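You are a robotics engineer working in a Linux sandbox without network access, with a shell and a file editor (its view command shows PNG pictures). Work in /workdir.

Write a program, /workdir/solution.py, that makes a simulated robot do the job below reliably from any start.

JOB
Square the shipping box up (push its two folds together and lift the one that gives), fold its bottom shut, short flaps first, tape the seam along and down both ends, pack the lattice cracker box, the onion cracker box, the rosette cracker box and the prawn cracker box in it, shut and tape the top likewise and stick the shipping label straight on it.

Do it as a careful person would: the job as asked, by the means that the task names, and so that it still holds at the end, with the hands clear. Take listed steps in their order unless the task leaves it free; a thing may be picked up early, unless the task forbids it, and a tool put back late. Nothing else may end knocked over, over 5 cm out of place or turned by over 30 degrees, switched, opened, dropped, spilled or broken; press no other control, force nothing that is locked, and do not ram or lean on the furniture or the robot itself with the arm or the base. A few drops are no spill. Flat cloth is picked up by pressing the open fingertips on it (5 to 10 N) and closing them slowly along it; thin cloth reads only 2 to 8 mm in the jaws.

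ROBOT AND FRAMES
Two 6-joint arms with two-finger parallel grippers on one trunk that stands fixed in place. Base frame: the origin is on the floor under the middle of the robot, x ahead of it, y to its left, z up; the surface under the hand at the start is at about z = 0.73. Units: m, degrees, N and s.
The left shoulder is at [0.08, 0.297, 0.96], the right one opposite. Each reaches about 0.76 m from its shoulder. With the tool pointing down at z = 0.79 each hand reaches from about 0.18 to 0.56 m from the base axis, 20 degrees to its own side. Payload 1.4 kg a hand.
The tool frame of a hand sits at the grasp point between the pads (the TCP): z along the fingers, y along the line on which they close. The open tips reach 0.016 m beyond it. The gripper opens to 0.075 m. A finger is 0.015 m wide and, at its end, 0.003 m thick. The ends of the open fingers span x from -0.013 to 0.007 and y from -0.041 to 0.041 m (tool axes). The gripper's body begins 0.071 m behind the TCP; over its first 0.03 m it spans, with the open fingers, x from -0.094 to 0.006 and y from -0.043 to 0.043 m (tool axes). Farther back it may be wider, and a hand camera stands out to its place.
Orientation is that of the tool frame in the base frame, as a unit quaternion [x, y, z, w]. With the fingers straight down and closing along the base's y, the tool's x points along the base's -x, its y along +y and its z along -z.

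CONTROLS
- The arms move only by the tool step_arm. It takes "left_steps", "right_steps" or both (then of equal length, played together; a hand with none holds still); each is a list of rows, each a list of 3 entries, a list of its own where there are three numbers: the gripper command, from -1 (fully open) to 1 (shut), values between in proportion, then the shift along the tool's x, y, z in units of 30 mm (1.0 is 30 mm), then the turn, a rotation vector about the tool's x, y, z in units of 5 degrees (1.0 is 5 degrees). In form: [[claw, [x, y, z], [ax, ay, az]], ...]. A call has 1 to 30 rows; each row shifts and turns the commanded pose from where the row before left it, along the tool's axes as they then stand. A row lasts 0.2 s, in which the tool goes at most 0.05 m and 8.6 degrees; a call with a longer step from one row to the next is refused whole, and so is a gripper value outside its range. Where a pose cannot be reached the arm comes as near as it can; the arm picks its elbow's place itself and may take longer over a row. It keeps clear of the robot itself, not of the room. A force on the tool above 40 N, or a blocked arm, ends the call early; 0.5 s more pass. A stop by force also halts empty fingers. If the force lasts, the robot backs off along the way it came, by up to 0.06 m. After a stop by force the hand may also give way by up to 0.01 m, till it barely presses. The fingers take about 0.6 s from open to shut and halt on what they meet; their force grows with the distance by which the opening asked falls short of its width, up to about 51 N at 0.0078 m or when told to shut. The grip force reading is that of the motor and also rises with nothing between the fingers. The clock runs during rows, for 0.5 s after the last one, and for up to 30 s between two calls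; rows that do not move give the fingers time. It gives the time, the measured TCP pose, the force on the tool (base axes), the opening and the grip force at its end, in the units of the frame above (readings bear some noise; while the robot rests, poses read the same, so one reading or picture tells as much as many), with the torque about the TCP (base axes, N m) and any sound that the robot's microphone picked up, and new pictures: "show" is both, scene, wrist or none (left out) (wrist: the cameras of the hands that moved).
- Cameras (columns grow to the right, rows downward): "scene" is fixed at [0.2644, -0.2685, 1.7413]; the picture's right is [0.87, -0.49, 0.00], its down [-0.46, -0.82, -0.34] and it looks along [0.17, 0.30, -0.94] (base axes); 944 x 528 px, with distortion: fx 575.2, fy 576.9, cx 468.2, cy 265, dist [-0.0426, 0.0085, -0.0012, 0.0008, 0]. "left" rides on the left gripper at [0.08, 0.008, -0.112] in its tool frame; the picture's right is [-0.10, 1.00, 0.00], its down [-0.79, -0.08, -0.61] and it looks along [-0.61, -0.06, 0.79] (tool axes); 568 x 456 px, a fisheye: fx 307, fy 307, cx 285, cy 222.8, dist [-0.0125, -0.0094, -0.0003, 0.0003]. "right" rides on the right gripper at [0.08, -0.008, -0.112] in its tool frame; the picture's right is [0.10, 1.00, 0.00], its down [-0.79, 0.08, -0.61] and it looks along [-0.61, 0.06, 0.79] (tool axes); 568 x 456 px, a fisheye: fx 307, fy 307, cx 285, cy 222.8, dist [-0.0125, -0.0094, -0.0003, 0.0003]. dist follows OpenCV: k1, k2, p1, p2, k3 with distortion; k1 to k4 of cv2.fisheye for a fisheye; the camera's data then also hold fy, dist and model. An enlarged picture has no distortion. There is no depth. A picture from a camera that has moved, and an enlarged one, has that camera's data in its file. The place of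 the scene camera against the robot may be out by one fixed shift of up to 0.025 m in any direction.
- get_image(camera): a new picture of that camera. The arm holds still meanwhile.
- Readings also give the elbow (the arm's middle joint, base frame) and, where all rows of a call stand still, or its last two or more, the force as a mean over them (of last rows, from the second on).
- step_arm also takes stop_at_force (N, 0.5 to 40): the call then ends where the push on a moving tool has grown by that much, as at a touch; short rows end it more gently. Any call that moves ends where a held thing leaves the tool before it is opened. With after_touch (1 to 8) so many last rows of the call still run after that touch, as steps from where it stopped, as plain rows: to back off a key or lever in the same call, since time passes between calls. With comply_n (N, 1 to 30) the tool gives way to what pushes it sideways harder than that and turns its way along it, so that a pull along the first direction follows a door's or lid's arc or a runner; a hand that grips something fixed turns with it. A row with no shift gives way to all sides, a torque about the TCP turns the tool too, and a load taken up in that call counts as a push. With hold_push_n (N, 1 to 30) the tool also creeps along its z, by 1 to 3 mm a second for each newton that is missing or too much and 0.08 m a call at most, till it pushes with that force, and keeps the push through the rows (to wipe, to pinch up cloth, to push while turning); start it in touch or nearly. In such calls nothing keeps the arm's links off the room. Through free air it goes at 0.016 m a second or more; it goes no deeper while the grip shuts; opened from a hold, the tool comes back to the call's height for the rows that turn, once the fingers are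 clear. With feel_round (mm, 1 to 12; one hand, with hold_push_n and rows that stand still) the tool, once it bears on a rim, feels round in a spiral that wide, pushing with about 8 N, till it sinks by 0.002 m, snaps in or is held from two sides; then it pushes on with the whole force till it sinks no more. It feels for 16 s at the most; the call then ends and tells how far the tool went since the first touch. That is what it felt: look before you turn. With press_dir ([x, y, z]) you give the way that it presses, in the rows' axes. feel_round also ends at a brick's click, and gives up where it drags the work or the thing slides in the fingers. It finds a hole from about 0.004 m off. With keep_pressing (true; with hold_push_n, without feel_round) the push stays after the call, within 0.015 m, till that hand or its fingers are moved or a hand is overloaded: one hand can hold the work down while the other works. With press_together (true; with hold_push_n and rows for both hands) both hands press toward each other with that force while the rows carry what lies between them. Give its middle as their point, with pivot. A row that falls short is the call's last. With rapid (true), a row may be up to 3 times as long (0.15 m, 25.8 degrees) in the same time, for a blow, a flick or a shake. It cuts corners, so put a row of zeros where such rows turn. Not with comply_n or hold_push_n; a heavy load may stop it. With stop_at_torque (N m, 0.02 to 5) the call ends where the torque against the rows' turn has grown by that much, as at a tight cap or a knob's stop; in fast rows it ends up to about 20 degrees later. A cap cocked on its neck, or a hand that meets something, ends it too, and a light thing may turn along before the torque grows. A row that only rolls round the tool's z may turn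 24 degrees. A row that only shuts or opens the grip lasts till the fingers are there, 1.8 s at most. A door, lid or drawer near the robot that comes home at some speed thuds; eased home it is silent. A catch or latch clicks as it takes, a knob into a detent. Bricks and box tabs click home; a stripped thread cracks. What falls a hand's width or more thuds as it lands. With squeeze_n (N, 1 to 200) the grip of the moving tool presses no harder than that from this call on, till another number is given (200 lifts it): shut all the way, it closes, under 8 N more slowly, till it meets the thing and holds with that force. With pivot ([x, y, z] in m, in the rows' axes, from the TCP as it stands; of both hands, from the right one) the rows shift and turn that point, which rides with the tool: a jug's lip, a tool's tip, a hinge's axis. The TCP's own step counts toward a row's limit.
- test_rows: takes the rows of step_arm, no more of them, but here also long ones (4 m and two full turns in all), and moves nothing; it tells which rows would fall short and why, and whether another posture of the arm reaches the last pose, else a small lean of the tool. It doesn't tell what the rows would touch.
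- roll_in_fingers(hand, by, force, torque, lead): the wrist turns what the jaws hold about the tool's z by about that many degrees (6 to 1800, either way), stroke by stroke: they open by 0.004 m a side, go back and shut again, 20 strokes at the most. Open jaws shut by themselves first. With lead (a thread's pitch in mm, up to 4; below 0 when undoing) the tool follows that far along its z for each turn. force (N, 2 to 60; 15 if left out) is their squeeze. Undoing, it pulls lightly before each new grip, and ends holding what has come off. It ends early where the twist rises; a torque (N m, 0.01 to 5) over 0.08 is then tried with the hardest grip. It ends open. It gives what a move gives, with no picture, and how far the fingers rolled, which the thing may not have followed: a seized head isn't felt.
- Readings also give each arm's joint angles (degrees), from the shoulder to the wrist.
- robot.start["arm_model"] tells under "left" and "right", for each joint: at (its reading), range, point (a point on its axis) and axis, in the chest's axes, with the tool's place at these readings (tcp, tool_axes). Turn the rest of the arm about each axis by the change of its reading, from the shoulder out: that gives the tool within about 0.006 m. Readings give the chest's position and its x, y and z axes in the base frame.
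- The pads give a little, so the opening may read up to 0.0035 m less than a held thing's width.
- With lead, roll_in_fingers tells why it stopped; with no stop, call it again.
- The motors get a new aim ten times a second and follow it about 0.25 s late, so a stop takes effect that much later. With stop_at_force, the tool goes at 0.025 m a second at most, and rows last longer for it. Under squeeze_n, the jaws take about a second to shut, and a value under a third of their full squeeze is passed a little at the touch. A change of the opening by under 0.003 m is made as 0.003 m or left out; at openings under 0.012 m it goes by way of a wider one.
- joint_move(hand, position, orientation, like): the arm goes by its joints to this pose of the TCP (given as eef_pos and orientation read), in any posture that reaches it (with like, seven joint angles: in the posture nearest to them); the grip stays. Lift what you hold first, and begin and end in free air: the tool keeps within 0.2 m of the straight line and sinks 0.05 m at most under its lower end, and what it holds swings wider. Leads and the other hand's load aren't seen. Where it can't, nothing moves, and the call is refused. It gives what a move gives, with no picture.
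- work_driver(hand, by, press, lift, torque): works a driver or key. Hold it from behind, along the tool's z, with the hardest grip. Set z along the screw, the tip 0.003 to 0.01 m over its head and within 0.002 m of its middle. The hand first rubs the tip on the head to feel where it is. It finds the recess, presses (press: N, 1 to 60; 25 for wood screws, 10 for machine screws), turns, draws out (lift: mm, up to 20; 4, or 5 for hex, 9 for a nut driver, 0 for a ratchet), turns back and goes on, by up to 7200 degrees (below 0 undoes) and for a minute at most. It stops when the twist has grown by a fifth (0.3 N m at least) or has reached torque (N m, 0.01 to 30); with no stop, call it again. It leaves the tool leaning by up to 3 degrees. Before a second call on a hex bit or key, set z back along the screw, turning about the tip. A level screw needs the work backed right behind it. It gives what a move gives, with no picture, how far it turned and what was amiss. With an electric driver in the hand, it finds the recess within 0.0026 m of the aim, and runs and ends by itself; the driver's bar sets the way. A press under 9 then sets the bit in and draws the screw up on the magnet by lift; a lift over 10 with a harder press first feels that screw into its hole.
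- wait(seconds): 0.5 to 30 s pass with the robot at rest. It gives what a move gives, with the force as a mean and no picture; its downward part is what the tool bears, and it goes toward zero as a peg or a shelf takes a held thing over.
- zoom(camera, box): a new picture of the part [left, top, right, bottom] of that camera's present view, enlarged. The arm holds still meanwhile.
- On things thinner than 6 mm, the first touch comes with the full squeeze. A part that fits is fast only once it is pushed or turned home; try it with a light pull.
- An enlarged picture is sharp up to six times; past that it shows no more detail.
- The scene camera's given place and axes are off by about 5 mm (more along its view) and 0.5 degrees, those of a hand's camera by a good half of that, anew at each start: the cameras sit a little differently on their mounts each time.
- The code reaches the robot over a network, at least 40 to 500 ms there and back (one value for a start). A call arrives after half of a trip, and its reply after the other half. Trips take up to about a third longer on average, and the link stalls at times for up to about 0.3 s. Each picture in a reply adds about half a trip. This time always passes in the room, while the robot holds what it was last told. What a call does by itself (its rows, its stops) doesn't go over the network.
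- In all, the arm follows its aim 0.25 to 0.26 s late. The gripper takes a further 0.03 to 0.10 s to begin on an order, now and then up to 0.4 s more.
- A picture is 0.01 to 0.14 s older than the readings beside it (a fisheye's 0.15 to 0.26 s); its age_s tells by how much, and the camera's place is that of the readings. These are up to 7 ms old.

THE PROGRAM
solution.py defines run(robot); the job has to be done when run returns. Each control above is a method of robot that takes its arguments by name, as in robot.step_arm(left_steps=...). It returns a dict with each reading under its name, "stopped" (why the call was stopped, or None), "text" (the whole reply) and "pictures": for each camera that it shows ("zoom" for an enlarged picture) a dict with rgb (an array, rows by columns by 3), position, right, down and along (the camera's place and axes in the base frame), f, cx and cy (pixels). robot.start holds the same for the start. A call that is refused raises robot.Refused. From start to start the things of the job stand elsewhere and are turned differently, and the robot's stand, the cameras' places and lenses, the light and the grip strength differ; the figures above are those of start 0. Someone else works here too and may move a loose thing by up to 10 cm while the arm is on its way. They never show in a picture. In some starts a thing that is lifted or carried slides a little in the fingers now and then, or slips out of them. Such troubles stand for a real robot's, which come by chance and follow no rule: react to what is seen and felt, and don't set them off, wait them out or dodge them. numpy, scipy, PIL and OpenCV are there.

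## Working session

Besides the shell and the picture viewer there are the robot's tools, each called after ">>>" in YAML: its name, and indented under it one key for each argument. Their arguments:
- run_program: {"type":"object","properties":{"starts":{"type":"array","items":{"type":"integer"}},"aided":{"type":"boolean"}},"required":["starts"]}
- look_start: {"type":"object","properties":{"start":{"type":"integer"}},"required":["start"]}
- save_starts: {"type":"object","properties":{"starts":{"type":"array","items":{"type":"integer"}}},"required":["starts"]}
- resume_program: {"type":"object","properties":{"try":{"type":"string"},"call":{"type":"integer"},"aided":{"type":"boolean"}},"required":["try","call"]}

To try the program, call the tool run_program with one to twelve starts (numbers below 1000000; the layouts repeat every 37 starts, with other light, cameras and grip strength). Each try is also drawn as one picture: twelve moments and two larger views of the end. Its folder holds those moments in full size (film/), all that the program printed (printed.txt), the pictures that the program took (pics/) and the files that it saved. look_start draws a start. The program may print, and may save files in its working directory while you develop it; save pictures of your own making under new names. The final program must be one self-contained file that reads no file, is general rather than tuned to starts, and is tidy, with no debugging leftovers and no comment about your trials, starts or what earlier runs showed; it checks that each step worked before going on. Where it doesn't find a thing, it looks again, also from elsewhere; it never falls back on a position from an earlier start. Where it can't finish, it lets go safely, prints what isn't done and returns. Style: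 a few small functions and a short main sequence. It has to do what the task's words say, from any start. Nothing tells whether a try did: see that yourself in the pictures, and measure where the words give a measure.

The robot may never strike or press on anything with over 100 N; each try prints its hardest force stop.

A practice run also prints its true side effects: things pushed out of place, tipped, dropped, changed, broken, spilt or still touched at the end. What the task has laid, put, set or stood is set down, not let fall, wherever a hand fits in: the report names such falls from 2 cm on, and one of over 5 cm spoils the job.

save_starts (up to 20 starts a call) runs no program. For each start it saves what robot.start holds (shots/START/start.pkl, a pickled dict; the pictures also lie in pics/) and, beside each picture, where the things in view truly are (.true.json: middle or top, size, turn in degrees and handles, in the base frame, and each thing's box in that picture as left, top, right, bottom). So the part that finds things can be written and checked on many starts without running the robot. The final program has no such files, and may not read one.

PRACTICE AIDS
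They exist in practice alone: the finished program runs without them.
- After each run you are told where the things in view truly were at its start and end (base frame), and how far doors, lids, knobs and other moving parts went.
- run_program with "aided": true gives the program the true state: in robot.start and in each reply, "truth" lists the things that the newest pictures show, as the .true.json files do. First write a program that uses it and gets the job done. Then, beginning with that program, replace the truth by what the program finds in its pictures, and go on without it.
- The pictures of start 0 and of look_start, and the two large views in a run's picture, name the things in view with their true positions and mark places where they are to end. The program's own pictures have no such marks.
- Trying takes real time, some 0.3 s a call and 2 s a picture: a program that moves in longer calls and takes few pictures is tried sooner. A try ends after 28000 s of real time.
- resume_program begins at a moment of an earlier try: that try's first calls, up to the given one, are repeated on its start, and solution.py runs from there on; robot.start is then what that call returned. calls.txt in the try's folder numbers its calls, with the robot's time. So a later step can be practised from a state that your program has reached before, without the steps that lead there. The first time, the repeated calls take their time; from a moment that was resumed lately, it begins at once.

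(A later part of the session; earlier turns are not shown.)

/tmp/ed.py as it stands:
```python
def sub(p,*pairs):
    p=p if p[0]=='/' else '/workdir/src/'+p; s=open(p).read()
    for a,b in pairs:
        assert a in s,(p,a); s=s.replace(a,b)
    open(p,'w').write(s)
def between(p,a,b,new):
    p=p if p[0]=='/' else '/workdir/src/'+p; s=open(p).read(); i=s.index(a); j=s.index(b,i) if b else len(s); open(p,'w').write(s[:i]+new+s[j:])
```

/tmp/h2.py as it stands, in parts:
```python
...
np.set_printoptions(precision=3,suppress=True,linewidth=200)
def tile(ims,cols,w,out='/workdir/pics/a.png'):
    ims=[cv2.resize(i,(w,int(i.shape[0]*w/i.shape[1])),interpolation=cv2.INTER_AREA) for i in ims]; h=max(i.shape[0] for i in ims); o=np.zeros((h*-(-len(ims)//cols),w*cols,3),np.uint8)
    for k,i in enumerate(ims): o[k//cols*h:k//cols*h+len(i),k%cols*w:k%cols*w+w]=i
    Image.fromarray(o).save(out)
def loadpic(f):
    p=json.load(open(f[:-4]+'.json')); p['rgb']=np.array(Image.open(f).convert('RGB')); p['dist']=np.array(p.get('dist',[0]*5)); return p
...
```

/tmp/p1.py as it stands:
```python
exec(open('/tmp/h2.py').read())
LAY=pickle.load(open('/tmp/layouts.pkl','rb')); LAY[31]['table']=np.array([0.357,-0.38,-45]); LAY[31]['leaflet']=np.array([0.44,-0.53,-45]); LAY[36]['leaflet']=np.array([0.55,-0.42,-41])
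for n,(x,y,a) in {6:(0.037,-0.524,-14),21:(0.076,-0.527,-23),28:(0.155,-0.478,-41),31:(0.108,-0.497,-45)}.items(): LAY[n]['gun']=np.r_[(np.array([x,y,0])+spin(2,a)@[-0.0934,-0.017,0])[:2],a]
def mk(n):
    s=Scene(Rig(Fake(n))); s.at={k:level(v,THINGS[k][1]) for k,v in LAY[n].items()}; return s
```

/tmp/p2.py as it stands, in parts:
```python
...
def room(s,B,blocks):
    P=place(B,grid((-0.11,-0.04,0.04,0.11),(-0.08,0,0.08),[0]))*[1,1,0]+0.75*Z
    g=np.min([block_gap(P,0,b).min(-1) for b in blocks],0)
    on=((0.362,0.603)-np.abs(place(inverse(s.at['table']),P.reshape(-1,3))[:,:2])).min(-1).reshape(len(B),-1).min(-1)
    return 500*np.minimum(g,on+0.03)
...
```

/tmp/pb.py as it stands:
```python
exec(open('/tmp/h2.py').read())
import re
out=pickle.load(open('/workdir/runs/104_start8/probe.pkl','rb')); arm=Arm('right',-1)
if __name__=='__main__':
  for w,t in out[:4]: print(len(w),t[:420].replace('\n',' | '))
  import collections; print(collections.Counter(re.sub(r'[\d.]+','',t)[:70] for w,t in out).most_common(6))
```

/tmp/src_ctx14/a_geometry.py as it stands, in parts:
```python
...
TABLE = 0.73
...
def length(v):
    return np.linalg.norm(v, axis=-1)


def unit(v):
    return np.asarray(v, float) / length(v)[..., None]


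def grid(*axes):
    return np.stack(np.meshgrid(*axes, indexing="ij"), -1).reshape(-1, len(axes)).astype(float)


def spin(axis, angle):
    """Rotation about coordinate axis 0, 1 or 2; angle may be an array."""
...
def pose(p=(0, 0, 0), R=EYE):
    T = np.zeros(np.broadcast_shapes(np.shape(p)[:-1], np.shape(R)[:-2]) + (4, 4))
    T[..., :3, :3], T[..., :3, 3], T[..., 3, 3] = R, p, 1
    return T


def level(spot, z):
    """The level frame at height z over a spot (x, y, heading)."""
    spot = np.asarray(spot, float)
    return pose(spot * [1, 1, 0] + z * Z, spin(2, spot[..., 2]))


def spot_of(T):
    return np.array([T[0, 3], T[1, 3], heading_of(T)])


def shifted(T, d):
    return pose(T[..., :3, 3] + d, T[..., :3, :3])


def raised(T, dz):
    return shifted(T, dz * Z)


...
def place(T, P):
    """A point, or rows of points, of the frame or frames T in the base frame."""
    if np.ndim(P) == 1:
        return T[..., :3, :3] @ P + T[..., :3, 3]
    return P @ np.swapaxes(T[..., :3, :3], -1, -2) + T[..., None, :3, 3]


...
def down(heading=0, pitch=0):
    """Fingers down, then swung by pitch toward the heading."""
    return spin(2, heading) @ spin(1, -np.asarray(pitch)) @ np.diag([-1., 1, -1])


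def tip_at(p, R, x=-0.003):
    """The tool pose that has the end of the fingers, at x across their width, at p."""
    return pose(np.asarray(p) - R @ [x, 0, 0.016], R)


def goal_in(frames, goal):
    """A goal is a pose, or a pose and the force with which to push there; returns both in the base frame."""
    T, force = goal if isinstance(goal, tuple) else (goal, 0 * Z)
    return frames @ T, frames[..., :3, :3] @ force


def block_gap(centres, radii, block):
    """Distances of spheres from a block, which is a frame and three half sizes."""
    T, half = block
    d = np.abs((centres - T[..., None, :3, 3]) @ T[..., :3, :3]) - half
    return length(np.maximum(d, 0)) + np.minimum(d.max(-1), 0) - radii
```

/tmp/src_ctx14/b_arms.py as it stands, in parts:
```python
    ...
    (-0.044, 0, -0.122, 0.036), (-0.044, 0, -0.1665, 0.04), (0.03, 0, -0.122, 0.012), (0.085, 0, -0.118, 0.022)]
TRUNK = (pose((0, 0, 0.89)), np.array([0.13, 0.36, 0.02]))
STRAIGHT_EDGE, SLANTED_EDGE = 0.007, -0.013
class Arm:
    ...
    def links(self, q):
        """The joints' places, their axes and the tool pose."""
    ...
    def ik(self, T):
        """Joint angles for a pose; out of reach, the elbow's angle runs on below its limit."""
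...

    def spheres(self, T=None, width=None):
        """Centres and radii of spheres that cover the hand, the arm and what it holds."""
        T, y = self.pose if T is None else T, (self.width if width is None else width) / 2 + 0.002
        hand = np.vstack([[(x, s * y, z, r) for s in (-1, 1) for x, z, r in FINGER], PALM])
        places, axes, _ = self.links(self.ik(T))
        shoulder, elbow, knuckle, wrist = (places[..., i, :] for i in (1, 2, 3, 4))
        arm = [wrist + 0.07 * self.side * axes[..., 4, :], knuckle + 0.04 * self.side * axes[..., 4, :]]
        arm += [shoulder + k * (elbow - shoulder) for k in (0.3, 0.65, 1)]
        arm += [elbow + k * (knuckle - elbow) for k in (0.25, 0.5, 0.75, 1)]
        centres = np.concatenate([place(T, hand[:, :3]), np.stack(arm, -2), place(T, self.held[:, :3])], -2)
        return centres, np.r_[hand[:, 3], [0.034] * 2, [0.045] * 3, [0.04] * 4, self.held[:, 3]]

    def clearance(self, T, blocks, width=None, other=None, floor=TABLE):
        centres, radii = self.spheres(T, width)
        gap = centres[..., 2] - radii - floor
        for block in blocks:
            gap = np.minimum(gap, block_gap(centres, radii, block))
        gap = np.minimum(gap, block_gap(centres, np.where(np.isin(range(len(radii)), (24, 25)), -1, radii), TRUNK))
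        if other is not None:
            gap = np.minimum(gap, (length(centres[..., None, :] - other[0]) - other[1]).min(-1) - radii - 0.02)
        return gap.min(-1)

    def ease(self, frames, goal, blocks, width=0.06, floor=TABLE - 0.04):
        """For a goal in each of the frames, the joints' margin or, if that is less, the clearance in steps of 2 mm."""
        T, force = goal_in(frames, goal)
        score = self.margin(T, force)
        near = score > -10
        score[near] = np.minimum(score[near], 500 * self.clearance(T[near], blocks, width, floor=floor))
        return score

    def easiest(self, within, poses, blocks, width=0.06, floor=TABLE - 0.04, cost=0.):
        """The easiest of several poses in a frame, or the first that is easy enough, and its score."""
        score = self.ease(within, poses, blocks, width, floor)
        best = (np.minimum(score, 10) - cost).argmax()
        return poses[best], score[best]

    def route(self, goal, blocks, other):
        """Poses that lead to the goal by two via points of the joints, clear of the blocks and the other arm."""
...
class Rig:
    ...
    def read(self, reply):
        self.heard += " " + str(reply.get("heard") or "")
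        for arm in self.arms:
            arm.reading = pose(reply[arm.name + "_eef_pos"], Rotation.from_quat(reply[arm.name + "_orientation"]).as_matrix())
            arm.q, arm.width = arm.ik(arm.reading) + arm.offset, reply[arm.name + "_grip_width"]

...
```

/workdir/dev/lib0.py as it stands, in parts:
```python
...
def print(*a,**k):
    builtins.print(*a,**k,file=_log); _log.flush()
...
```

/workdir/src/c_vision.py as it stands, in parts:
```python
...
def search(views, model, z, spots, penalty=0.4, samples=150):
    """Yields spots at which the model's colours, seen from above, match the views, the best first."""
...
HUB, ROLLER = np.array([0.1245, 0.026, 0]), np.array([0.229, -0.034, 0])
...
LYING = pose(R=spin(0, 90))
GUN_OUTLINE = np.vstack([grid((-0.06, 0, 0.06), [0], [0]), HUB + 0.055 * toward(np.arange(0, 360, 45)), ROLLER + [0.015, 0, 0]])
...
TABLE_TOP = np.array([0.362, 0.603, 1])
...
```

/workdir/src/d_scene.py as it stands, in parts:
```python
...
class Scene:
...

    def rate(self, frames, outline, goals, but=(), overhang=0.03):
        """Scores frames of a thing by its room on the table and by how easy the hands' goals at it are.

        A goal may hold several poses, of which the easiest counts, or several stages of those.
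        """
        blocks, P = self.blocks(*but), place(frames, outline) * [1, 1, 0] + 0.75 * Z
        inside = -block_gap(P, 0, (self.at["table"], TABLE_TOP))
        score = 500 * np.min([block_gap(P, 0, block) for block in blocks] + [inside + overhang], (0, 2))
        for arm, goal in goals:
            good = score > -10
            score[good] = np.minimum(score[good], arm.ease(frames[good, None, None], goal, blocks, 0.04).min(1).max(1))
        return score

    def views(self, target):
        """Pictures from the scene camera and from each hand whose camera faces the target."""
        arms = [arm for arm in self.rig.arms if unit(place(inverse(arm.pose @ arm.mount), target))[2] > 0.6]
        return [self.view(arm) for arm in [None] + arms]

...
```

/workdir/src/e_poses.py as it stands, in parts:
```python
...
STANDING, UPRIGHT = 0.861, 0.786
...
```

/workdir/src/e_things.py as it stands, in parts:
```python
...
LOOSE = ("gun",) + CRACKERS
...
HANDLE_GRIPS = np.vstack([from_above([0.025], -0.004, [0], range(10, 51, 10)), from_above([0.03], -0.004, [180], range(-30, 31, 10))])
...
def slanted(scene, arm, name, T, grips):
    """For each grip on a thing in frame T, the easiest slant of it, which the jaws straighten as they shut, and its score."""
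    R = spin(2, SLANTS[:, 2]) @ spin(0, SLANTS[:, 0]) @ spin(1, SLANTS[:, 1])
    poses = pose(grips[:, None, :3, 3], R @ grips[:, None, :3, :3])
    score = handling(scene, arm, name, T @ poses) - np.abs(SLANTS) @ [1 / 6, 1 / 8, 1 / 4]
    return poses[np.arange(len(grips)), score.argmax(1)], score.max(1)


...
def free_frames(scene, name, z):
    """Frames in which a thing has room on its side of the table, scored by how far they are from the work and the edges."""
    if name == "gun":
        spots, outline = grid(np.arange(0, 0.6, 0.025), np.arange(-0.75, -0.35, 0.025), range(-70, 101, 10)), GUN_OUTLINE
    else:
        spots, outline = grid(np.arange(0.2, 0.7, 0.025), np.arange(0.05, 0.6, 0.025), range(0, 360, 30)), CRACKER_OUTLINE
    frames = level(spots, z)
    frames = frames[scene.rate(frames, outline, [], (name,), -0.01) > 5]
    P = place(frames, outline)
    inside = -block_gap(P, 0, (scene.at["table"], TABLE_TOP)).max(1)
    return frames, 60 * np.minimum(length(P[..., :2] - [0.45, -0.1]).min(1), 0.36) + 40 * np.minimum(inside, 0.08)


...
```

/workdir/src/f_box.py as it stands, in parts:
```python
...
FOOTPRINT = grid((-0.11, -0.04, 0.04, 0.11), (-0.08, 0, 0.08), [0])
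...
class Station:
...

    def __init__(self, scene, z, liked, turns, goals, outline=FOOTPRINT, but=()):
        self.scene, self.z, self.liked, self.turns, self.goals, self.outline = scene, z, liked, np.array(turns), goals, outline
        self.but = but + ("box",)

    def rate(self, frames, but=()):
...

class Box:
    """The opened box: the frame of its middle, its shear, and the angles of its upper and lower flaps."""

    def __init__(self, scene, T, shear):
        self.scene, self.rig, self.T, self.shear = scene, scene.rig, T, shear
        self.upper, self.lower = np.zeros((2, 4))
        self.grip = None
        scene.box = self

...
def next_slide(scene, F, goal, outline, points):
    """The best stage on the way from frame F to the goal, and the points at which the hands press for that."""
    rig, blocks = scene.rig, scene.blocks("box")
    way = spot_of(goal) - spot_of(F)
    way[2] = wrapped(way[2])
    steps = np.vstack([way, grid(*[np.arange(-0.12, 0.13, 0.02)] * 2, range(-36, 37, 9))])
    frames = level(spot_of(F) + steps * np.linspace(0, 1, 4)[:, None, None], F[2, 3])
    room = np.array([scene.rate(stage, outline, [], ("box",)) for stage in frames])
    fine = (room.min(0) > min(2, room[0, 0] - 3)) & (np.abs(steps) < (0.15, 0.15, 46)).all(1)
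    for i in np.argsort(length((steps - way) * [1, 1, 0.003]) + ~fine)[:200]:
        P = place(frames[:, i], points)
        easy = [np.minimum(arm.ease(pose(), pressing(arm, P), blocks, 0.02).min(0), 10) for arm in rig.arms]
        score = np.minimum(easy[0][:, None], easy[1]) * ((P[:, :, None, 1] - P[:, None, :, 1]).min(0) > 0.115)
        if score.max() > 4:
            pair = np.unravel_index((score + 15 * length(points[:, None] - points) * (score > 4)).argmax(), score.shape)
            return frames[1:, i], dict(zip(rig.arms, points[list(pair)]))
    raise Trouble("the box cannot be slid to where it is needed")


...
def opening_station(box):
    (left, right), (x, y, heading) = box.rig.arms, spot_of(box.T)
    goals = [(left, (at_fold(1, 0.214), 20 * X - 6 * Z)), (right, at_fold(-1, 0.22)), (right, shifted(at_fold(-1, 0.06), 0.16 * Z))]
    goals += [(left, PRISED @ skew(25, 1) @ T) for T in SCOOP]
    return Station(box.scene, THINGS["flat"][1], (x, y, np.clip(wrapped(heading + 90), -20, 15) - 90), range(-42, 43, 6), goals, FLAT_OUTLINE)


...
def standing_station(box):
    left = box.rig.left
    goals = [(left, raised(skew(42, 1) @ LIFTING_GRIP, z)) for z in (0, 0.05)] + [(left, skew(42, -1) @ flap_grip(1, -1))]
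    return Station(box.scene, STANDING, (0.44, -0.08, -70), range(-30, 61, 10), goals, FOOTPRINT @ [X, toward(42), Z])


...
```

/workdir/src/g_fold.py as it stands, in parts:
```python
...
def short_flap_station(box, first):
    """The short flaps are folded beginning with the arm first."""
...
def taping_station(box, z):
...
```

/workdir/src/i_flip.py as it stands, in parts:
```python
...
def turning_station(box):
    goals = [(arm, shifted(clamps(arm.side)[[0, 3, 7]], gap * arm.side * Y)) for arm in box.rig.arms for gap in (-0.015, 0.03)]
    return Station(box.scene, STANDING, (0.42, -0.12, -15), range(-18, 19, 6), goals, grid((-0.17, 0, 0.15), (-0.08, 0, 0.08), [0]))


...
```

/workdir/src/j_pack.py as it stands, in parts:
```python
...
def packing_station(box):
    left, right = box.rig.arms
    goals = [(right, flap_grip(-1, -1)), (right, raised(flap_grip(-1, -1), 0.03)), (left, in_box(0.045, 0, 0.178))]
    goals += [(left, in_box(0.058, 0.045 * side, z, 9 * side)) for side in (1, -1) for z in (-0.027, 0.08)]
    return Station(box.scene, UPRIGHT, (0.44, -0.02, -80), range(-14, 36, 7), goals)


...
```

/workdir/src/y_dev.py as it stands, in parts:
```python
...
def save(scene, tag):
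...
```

```bash
cd /tmp; cat > pb2.py <<'E'
exec(open('/tmp/pb.py').read().replace("__name__=='__main__'","0"))
B=[];OK=[]
for w,t in out:
    m=re.search(r"\(row (\d+): ([^;]*); short by ([\d.]+) m and ([\d.]+)",t)
    if not m: OK+=list(w[7:]); continue
    r=int(m.group(1))-1
    if 'body' in m.group(2) and r>7:
        OK+=list(w[7:r]); B.append(shifted(w[r],float(m.group(3))*unit((w[r-1]-w[r])[:3,3])))
B=np.array(B); OK=np.array(OK); print(len(B),len(OK))
c,r=arm.spheres(B); co,_=arm.spheres(OK); use=~np.isin(range(len(r)),(24,25))
g=block_gap(c,r,TRUNK)[:,use]; k=np.flatnonzero(use)[g.argmin(1)]; gm=g.min(1)
print('boundary gap pct',np.percentile(gm,[2,10,50,90,98]))
for s in sorted(set(k)): i=k==s; print(s,i.sum(),np.percentile(gm[i],[5,50,95]),'z',np.percentile(c[i,s,2],[5,95]))
im=np.full((500,1000,3),255,np.uint8); P=c[np.arange(len(k)),k]
for p,rad,gg in zip(P,r[k],gm):
    col=(255,0,0) if gg>0.015 else (0,0,255) if gg<-0.005 else (0,160,0)
    cv2.circle(im,(int(150-p[1]*600),int(300-p[0]*600)),2,col,-1); cv2.circle(im,(int(650+p[0]*900),int(250-(p[2]-0.92)*900)),2,col,-1)
cv2.rectangle(im,(0,int(300-78)),(int(150+216),378),(0,0,0)); cv2.rectangle(im,(650-117,250+9),(650+117,250+45),(0,0,0))
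Image.fromarray(im).save('/workdir/pics/a.png')
E
python3 pb2.py
```

```text
403 4458
boundary gap pct [-0.023 -0.005  0.034  0.071  0.088]
0 43 [-0.016  0.033  0.07 ] z [0.84 0.95]
1 13 [-0.021  0.015  0.057] z [0.873 0.944]
2 15 [-0.001  0.043  0.077] z [0.858 0.943]
3 3 [0.01  0.028 0.032] z [0.881 0.92 ]
4 13 [0.006 0.054 0.083] z [0.857 0.937]
5 2 [0.058 0.059 0.061] z [0.879 0.89 ]
6 45 [-0.008  0.022  0.048] z [0.857 0.953]
7 18 [-0.021  0.005  0.031] z [0.882 0.945]
8 18 [-0.013  0.043  0.075] z [0.857 0.941]
9 4 [0.03  0.071 0.08 ] z [0.864 0.919]
10 10 [0.033 0.049 0.067] z [0.834 0.942]
11 12 [0.002 0.031 0.05 ] z [0.86  0.936]
12 4 [0.061 0.084 0.094] z [0.866 0.922]
13 1 [0.082 0.082 0.082] z [0.892 0.892]
14 6 [0.023 0.058 0.086] z [0.856 0.934]
15 13 [0.03  0.049 0.066] z [0.846 0.921]
17 7 [0.024 0.062 0.076] z [0.839 0.918]
18 2 [0.035 0.04  0.046] z [0.94  0.977]
19 9 [0.037 0.053 0.068] z [0.918 0.967]
20 1 [0.051 0.051 0.051] z [0.947 0.947]
21 147 [-0.021  0.027  0.078] z [0.84  0.984]
30 17 [0.006 0.041 0.074] z [0.921 0.982]
```

View /workdir/pics/a.png

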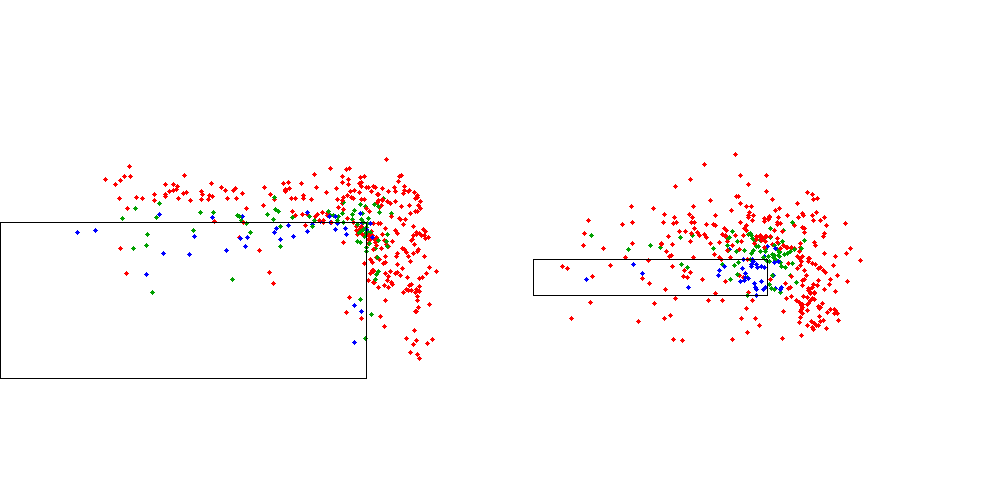

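```bash
cd /tmp; cat > pb3.py <<'E'
exec(open('/tmp/pb2.py').read().split("c,r=arm.spheres")[0])
OK=OK[::4]
def prep(T):
    pl,ax,_=arm.links(arm.ik(T)); return T,pl
def parts(x,D):
    T,pl=D; S=x[8:8+4*NS].reshape(-1,4); c=place(T,S[:,:3]); r=S[:,3]
    f=x[8+4*NS:]; arms=np.stack([pl[:,4],pl[:,3],pl[:,3]+0.25*(pl[:,2]-pl[:,3]),pl[:,3]+0.5*(pl[:,2]-pl[:,3])],1); c=np.concatenate([c,arms],1); r=np.r_[r,f[0],f[1],f[2],f[2]]
    g1=block_gap(c,r,(pose((x[0],0,x[3])),np.array([x[1],x[2],x[4]])))
    d=c-arm.axis; g2=np.hypot(length(d[...,:2]),np.maximum(np.abs(d[...,2]-x[5])-abs(x[6]),0))-r-x[7]
    return g1,g2
gap=lambda x,D:np.minimum(*parts(x,D)).min(1)
DB,DO=prep(B),prep(OK); rng=np.random.default_rng(0); res=[]
for NS in (2,3,4):
  best=None
  for tr in range(8):
    S=np.array([(-0.044,0,-0.1,0.06),(-0.01,0,-0.02,0.03),(0.06,0,-0.11,0.03),(-0.044,0,-0.15,0.05)])[:NS]+rng.normal(size=(NS,4))*[0.015,0.003,0.015,0.005]
    x0=np.r_[0,0.13,0.36,0.9,0.03,0,0.03,0.05,S.ravel(),0.04,0.04,0.04]
    s=least_squares(lambda x:np.r_[gap(x,DB),np.minimum(gap(x,DO),0),0.02*(x-x0)],x0,loss='soft_l1',f_scale=0.004,max_nfev=25)
    if best is None or s.cost<best.cost: best=s
  x=best.x; print(NS,'%.4f'%best.cost,np.percentile(gap(x,DB),[1,5,50,95,99]),np.percentile(gap(x,DO),[0.2,1])); print(x[:8],x[8:8+4*NS].reshape(-1,4).tolist().__repr__() if 0 else x[8:8+4*NS],x[8+4*NS:])
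  g1,g2=parts(x,DB); print(np.bincount(np.c_[g1,g2].argmin(1)))
E
timeout 550 python3 pb3.py
```

```text
403 4458
2 0.0166 [-0.028 -0.015  0.001  0.049  0.066] [-0.023 -0.012]
[-0.003  0.127  0.398  0.829  0.025 -0.011  0.001  0.027] [-0.026  0.001 -0.068  0.107  0.022 -0.044 -0.001  0.032] [0.075 0.077 0.096]
[231  47   4   4   0   0  97  10   1   0   9]
3 0.0073 [-0.023 -0.011  0.001  0.014  0.05 ] [-0.014 -0.008]
[0.005 0.135 0.412 0.82  0.025 0.002 0.01  0.039] [-0.035  0.003 -0.06   0.091 -0.003 -0.033  0.002  0.041  0.09  -0.01  -0.12   0.037] [0.052 0.054 0.04 ]
[134  64  47   2   0   0   0  75  10  67   3   1]
4 0.0072 [-0.023 -0.011  0.001  0.014  0.05 ] [-0.014 -0.008]
[0.004 0.134 0.409 0.821 0.023 0.002 0.01  0.035] [-0.035  0.003 -0.059  0.094 -0.002 -0.034  0.002  0.044  0.092 -0.009 -0.121  0.039 -0.013 -0.011 -0.148  0.052] [0.054 0.056 0.054]
[135  63  44   5   1   0   0   0  73  10  66   4   1   1]
```

```bash
cd /workdir; cd /tmp; cat > g1.py <<'E'
exec(open('/tmp/h2.py').read())
fs=sorted(glob.glob('/workdir/runs/103_start37/pics/*right.png'))[-2:]+sorted(glob.glob('/workdir/runs/094_start4/pics/*right.png'))[-2:]+sorted(glob.glob('/workdir/runs/094_start4/pics/*scene.png'))[-1:]+sorted(glob.glob('/workdir/runs/103_start46/pics/*right.png'))[8:9]
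print(fs); ims=[loadpic(f)['rgb'] for f in fs]; ims[4]=ims[4][0:300,500:874]
tile(ims,3,500)
E
python3 g1.py
```

```text
['/workdir/runs/103_start37/pics/073_right.png', '/workdir/runs/103_start37/pics/087_right.png', '/workdir/runs/094_start4/pics/396_right.png', '/workdir/runs/094_start4/pics/398_right.png', '/workdir/runs/094_start4/pics/407_scene.png', '/workdir/runs/103_start46/pics/073_right.png']
```

View /workdir/pics/a.png

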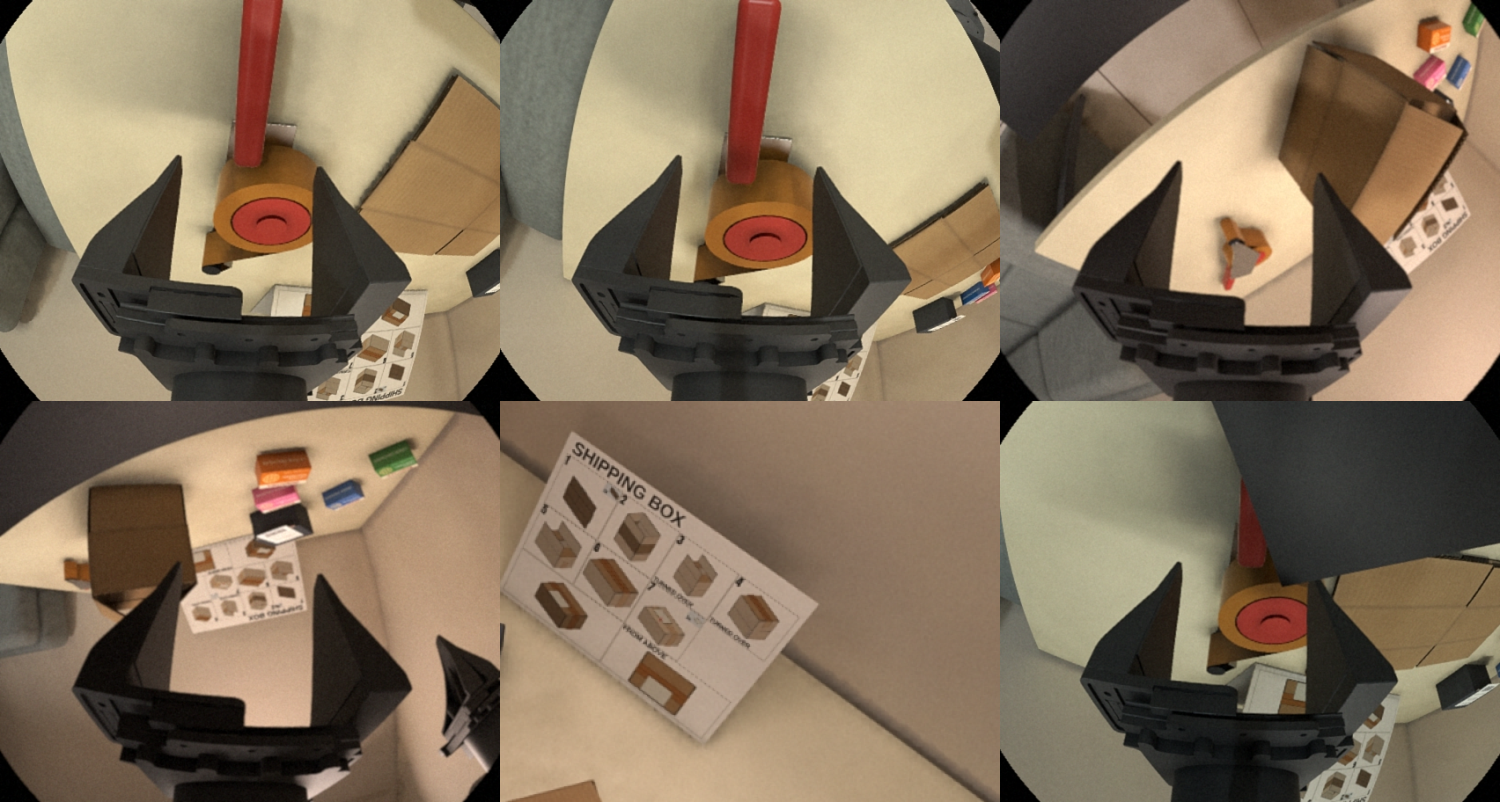

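```bash
cd /tmp; cat > pb4.py <<'E'
exec(open('/tmp/pb2.py').read().split("c,r=arm.spheres")[0])
OK=OK[::5]
def prep(T):
    pl,ax,_=arm.links(arm.ik(T)); return T,pl
def parts(x,D):
    T,pl=D; S=x[14:].reshape(-1,4); c=place(T,S[:,:3]); r=S[:,3]
    c=np.concatenate([c,pl[:,4:5],pl[:,3:4]],1); r=np.r_[r,x[12],x[13]]
    g1=block_gap(c,r,(pose((0,0,x[2])),np.array([x[0],x[1],x[3]])))
    g2=block_gap(c,r,(pose((0.06,-0.3,x[4]-0.1)),np.array([0,0,0.1])))-x[5]
    u=unit(pl[:,2]-pl[:,1])[:,None]; d=c-pl[:,1:2]; t=np.clip((d*u).sum(-1,keepdims=True),0,0.264); g3=length(d-t*u)-r-x[6]; g3[:,-1]=1
    g4=block_gap(c,r,(pose((x[7],0,0.5)),np.array([x[8],x[9],0.33])))
    return g1,g2,g3,g4
gap=lambda x,D:np.min(parts(x,D),(0,2))
DB,DO=prep(B),prep(OK); rng=np.random.default_rng(int(sys.argv[1]))
for NS in (4,6):
  best=None
  for tr in range(5):
    S=np.array([(-0.035,0,-0.06,0.08),(0,-0.03,0,0.04),(0.09,-0.01,-0.12,0.037),(0,0.03,0,0.04),(-0.04,0.03,-0.1,0.05),(-0.04,-0.03,-0.1,0.05)])[:NS]+rng.normal(size=(NS,4))*[0.012,0.006,0.012,0.008]
    x0=np.r_[0.135,0.41,0.83,0.025,0.96,0.04,0.03,0,0.04,0.04,0,0,0.05,0.05,S.ravel()]
    s=least_squares(lambda x:np.r_[gap(x,DB),np.minimum(gap(x,DO),0),0.02*(x-x0)],x0,loss='soft_l1',f_scale=0.004,max_nfev=20)
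    if best is None or s.cost<best.cost: best=s
  x=best.x; print(NS,'%.4f'%best.cost,np.percentile(gap(x,DB),[1,5,50,95,99]),np.percentile(gap(x,DO),[0.2,1])); print(x[:14],x[14:])
  G=np.array(parts(x,DB)); print(np.bincount(G.min(2).argmin(0)),np.bincount(G.min(0).argmin(1)))
E
(timeout 550 python3 pb4.py 0 > d1.txt & timeout 550 python3 pb4.py 1 > d2.txt; wait); cat d1.txt d2.txt
```

```text
403 4458
4 0.0051 [-0.02  -0.009  0.     0.009  0.049] [-0.01  -0.005]
[ 0.144  0.414  0.825  0.025  0.969  0.023  0.026 -0.     0.04   0.04   0.     0.     0.052  0.071] [-0.038  0.002 -0.068  0.088 -0.    -0.037  0.002  0.033  0.085 -0.008 -0.127  0.035 -0.006  0.03  -0.004  0.04 ]
[251   3 149] [156  65 120  56   4   2]
6 0.0034 [-0.009 -0.007  0.     0.007  0.048] [-0.005 -0.003]
[ 0.145  0.416  0.827  0.025  0.96   0.032  0.03   0.     0.04   0.04  -0.     0.     0.051  0.05 ] [-0.058  0.007 -0.071  0.078  0.002 -0.038  0.005  0.027  0.084 -0.007 -0.127  0.033 -0.007  0.031 -0.003  0.037 -0.001  0.052 -0.057  0.032 -0.013 -0.044 -0.055  0.043]
[249   6 148] [ 44  59 121  63  60  50   6]
403 4458
4 0.0052 [-0.02  -0.009  0.     0.01   0.049] [-0.01  -0.005]
[0.143 0.414 0.825 0.025 0.96  0.023 0.026 0.    0.04  0.04  0.    0.    0.054 0.05 ] [-0.038  0.002 -0.069  0.089 -0.001 -0.037  0.002  0.034  0.085 -0.008 -0.127  0.035 -0.006  0.03  -0.004  0.041]
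[251   2 150] [157  65 119  56   6]
6 0.0046 [-0.014 -0.008  0.     0.01   0.05 ] [-0.008 -0.004]
[0.143 0.414 0.827 0.023 0.96  0.023 0.026 0.    0.04  0.04  0.    0.    0.055 0.05 ] [-0.04   0.008 -0.069  0.084 -0.001 -0.038  0.002  0.033  0.085 -0.008 -0.128  0.035 -0.007  0.031 -0.006  0.041 -0.033  0.014 -0.116  0.056 -0.005 -0.052 -0.058  0.036]
[250   2 151] [109  64 118  67   1  37   7]
```

```bash
cd /workdir; cat > /tmp/e3.py <<'E'
exec(open('/tmp/ed.py').read())
sub('b_arms.py',
('TRUNK = (pose((0, 0, 0.89)), np.array([0.13, 0.36, 0.02]))','''GUARD = np.array([(-0.04, 0, -0.069, 0.086), (0, -0.036, 0, 0.033), (0, 0.036, 0, 0.033), (0.085, 0, -0.127, 0.035), (-0.044, 0, -0.1665, 0.052)])
TRUNK = (pose((0, 0, 0.827)), np.array([0.144, 0.415, 0.025]))'''),
('''    def spheres(self, T=None, width=None):''','''    def leeway(self, T, places):
        """How far the hand is from where the controller stops it, near the trunk and the upper arm."""
        centres, shoulder = place(T, GUARD[:, :3]), places[..., 1:2, :]
        upper = places[..., 2:3, :] - shoulder
        along = np.clip(((centres - shoulder) * upper).sum(-1, keepdims=True) / 0.264 ** 2, 0, 1)
        return (np.minimum(block_gap(centres, 0, TRUNK), length(centres - shoulder - along * upper) - 0.027) - GUARD[:, 3]).min(-1)

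    def spheres(self, T=None, width=None, links=None):'''),
('''        places, axes, _ = self.links(self.ik(T))
        shoulder, elbow''','''        places, axes, _ = links or self.links(self.ik(T))
        shoulder, elbow'''))
between('b_arms.py','    def clearance(','    def easiest(','''    def clearance(self, T, blocks, width=None, other=None, floor=TABLE):
        """The least gap between the arm and the floor, the blocks, the trunk and the other arm's spheres."""
        links = self.links(self.ik(T))
        centres, radii = self.spheres(T, width, links)
        gap = np.minimum(centres[..., 2] - radii - floor, np.where(np.arange(len(radii)) > 30, block_gap(centres, radii, TRUNK), 1))
        for block in blocks:
            gap = np.minimum(gap, block_gap(centres, radii, block))
        for centre, radius in zip(*other or ((), ())):
            gap = np.minimum(gap, length(centres - centre) - radius - radii - 0.02)
        return np.minimum(gap.min(-1), self.leeway(T, links[0]) + 0.003)

    def ease(self, frames, goal, blocks, width=0.06, floor=TABLE - 0.04, least=-10):
        """For a goal in each of the frames, the joints' margin or, if that is less, the clearance in steps of 2 mm."""
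        T, force = goal_in(frames, goal)
        shape, score = T.shape[:-2], []
        T, force = T.reshape(-1, 4, 4), np.broadcast_to(force, shape + (3,)).reshape(-1, 3)
        for i in range(0, len(T), 1000):
            part = T[i:i + 1000]
            margin = self.margin(part, force[i:i + 1000] if self.weight or force.any() else None)
            near = margin > least
            margin[near] = np.minimum(margin[near], 500 * self.clearance(part[near], blocks, width, floor=floor))
            score += list(margin)
        return np.reshape(score, shape)

''')
sub('a_geometry.py',('''    d = np.abs((centres - T[..., None, :3, 3]) @ T[..., :3, :3]) - half
    return length(np.maximum(d, 0)) + np.minimum(d.max(-1), 0) - radii''','''    d = np.abs(T[:3, :3].T @ centres.reshape(-1, 3).T - (T[:3, 3] @ T[:3, :3])[:, None]) - half[:, None]
    return (np.sqrt((np.maximum(d, 0) ** 2).sum(0)) + np.minimum(d.max(0), 0)).reshape(centres.shape[:-1]) - radii'''),
('''    return np.linalg.norm(v, axis=-1)''','''    return np.sqrt(np.einsum("...i,...i", v, v))'''))
between('d_scene.py','    def rate(self','    def views(','''    def room(self, frames, outline, but=(), overhang=0.03):
        """Scores frames of a thing by how far its outline is from other things, the trunk and the table's edge."""
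        P = place(frames, outline) * [1, 1, 0] + 0.75 * Z
        gap = overhang - block_gap(P, 0, (self.at["table"], TABLE_TOP))
        for block in self.blocks(*but) + [(raised(TRUNK[0], -0.07), TRUNK[1])]:
            gap = np.minimum(gap, block_gap(P, 0, block))
        return 500 * gap.min(-1)

''')
between('f_box.py','    def rate(self, frames','class Box:','''    def rate(self, frames, but=(), least=-10):
        """Scores frames by their room and by how easy the goals are.

        A goal may hold several poses, of which the easiest counts, or several stages of those.
        """
        blocks, score = self.scene.blocks("box", *but), self.scene.room(frames, self.outline, ("box",) + but)
        for arm, goal in self.goals:
            good = score > least
            score[good] = np.minimum(score[good], arm.ease(frames[good, None, None], goal, blocks, 0.04, least=least).min(1).max(1))
        return score

    def best(self, but=(), enough=14):
        """A frame at which the goals are easy, as near to the liked spot as may be, and its score."""
        spots = grid(np.arange(0.26, 0.6, 0.012), np.arange(-0.34, 0.12, 0.012), self.liked[2] + self.turns)
        costs, best = length((spots - self.liked) * [25, 25, 0.12]), (-np.inf, None, None)
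        for part in np.array_split(costs.argsort(), 12):
            if enough - costs[part[0]] > best[0]:
                frames = level(spots[part], self.z)
                score = self.rate(frames, but, max(-15, best[0] + costs[part[0]]))
                best = max(best, *zip(np.minimum(score, enough) - costs[part], frames, score), key=lambda choice: choice[0])
        return best[1:]


''')
sub('f_box.py',(', outline=FOOTPRINT, but=()):\n        self.scene, self.z',', outline=FOOTPRINT):\n        self.scene, self.z'),('        self.but = but + ("box",)\n',''),
('room = np.array([scene.rate(stage, outline, [], ("box",)) for stage in frames])','room = scene.room(frames, outline, ("box",))'))
sub('e_things.py',('scene.rate(frames, outline, [], (name,), -0.01)','scene.room(frames, outline, (name,), -0.01)'))
E
python3 /tmp/e3.py; cd /tmp; cat > k6.py <<'E'
exec(open('/tmp/p1.py').read())
import resource
for n in (6,9,18,21,22,23,28,31,34,36):
    s=mk(n); r=s.rig.right; G=s.at['gun']; out=''
    for d in (0,0.02,0.04,0.06,0.08,0.1,0.13):
        T=G@pose(d*X); out+=' %.0f|%.0f'%(slanted(s,r,'gun',T,HANDLE_GRIPS)[1].max(),1000*block_gap(place(T,GUN_OUTLINE)+0.07*Z,0,TRUNK).min())
    h,p,ro=grid(range(0,360,15),(0,10,20,30,40),(0,45,90,135,180,225,270,315)).T; P=tip_at(HUB+0.027*Z,down(h,p)@spin(2,ro)); e=np.min([r.ease(G,raised(P,z),s.blocks('gun'),0.04) for z in (0,0.02)],0)
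    print(n,spot_of(G),out,' hub',[int(e[p==k].max()) for k in (0,10,20,30,40)])
t=time.time(); s=mk(1); s.home=dict(s.at); b=Box(s,s.at.pop('flat')@LYING,2)
for st in (opening_station(b),standing_station(b),turning_station(b),packing_station(b),short_flap_station(b,s.rig.left),taping_station(b,UPRIGHT)):
    t=time.time(); T,sc=st.best(); print(spot_of(T),'%.0f %.1fs'%(sc,time.time()-t),end='; ')
print(resource.getrusage(0).ru_maxrss/1e3)
E
python3 k6.py
```

```text
6 [ -0.058  -0.518 -14.   ]  8|54 8|59 8|64 8|69 8|76 8|85 8|95  hub [25, 34, 34, 31, 29]
9 [  0.155  -0.44  -22.   ]  -0|2 3|10 3|17 5|27 5|44 7|62 8|91  hub [33, 34, 35, 36, 36]
18 [  0.107  -0.4   -34.   ]  -15|-23 -16|-23 -11|-23 -4|-15 -2|-4 1|7 3|32  hub [21, 27, 31, 28, 26]
21 [ -0.017  -0.506 -23.   ]  8|65 8|73 8|81 8|88 8|98 8|107 8|119  hub [29, 36, 38, 35, 31]
22 [  0.123  -0.325 -45.   ]  -16|-23 -16|-23 -15|-23 -9|-21 -5|-7 -1|7 4|28  hub [20, 25, 26, 24, 22]
23 [ 0.099 -0.489 -8.178]  5|54 6|69 8|72 8|74 6|77 2|80 2|88  hub [21, 23, 25, 24, 23]
28 [  0.073  -0.43  -41.   ]  -13|-23 -8|-12 -3|1 2|15 4|28 5|41 8|60  hub [20, 27, 30, 29, 24]
31 [  0.03   -0.443 -45.   ]  -7|-14 -2|-0 2|14 3|28 5|42 7|56 8|77  hub [23, 32, 33, 32, 28]
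34 [  0.061  -0.491 -14.   ]  6|37 6|52 8|70 8|76 8|81 8|86 8|93  hub [23, 29, 33, 30, 27]
36 [ 0.09  -0.54  10.972]  8|48 8|55 8|68 8|84 8|101 8|114 8|112  hub [25, 33, 33, 30, 26]
[  0.452  -0.112 -57.   ] -3 0.2s; [  0.416  -0.064 -70.   ] 16 0.0s; [ 0.38  -0.016  3.   ] 8 1.1s; [  0.416  -0.064 -80.   ] 16 0.0s; [  0.416  -0.172 -92.   ] 15 0.0s; [  0.428  -0.16  -46.   ] 7 0.1s; 114.692
```

```bash
cd /tmp; cat > k7.py <<'E'
exec(open('/tmp/p1.py').read())
for n in range(37):
    s=mk(n); b=Box(s,s.at.pop('flat')@LYING,2); out=''
    for nm,st in dict(op=opening_station(b),st=standing_station(b),tu=turning_station(b),pa=packing_station(b),sl=short_flap_station(b,s.rig.left),sr=short_flap_station(b,s.rig.right),tb=taping_station(b,STANDING),tt=taping_station(b,UPRIGHT)).items():
        T,sc=st.best(LOOSE)
        if sc<7:
            B=s.blocks('box',*LOOSE); e=[s.room(T[None],st.outline,('box',)+LOOSE)[0]]+[a.ease(T[None,None,None],g,B,0.04).min(1).max() for a,g in st.goals]
            out+=' %s(%.2f,%.2f,%.0f)=%.0f%s'%(nm,*spot_of(T),sc,[i-1 for i,v in enumerate(e) if v<sc+2.5])
    if out: print(n,'lab(%.2f,%.2f)'%tuple(s.at['label'][:2,3]),'leaf%.2f'%s.at['leaflet'][0,3],out)
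E
python3 k7.py
```

```text
6 lab(0.56,-0.12) leaf0.41  op(0.40,-0.03,-122)=-5[-1, 1] tt(0.38,-0.16,-46)=3[7, 8, 11, 13]
10 lab(0.56,0.07) leaf0.62  op(0.46,-0.27,-96)=6[-1, 0]
23 lab(0.63,-0.12) leaf0.53  op(0.40,-0.29,-122)=2[-1, 0, 1] tt(0.43,-0.15,-40)=6[-1, 7, 11, 13]
28 lab(0.72,-0.14) leaf0.51  pa(0.44,-0.09,-66)=5[-1, 2]
31 lab(0.55,-0.10) leaf0.44  op(0.39,-0.28,-116)=-8[-1, 0, 3] tt(0.39,-0.16,-46)=3[7, 8, 11, 13]
34 lab(0.73,-0.12) leaf0.48  pa(0.44,-0.09,-66)=5[-1, 2] tt(0.43,-0.10,-28)=6[-1, 7, 11, 13]
36 lab(0.68,-0.02) leaf0.55  tt(0.42,-0.11,-34)=4[7, 11, 13]
```

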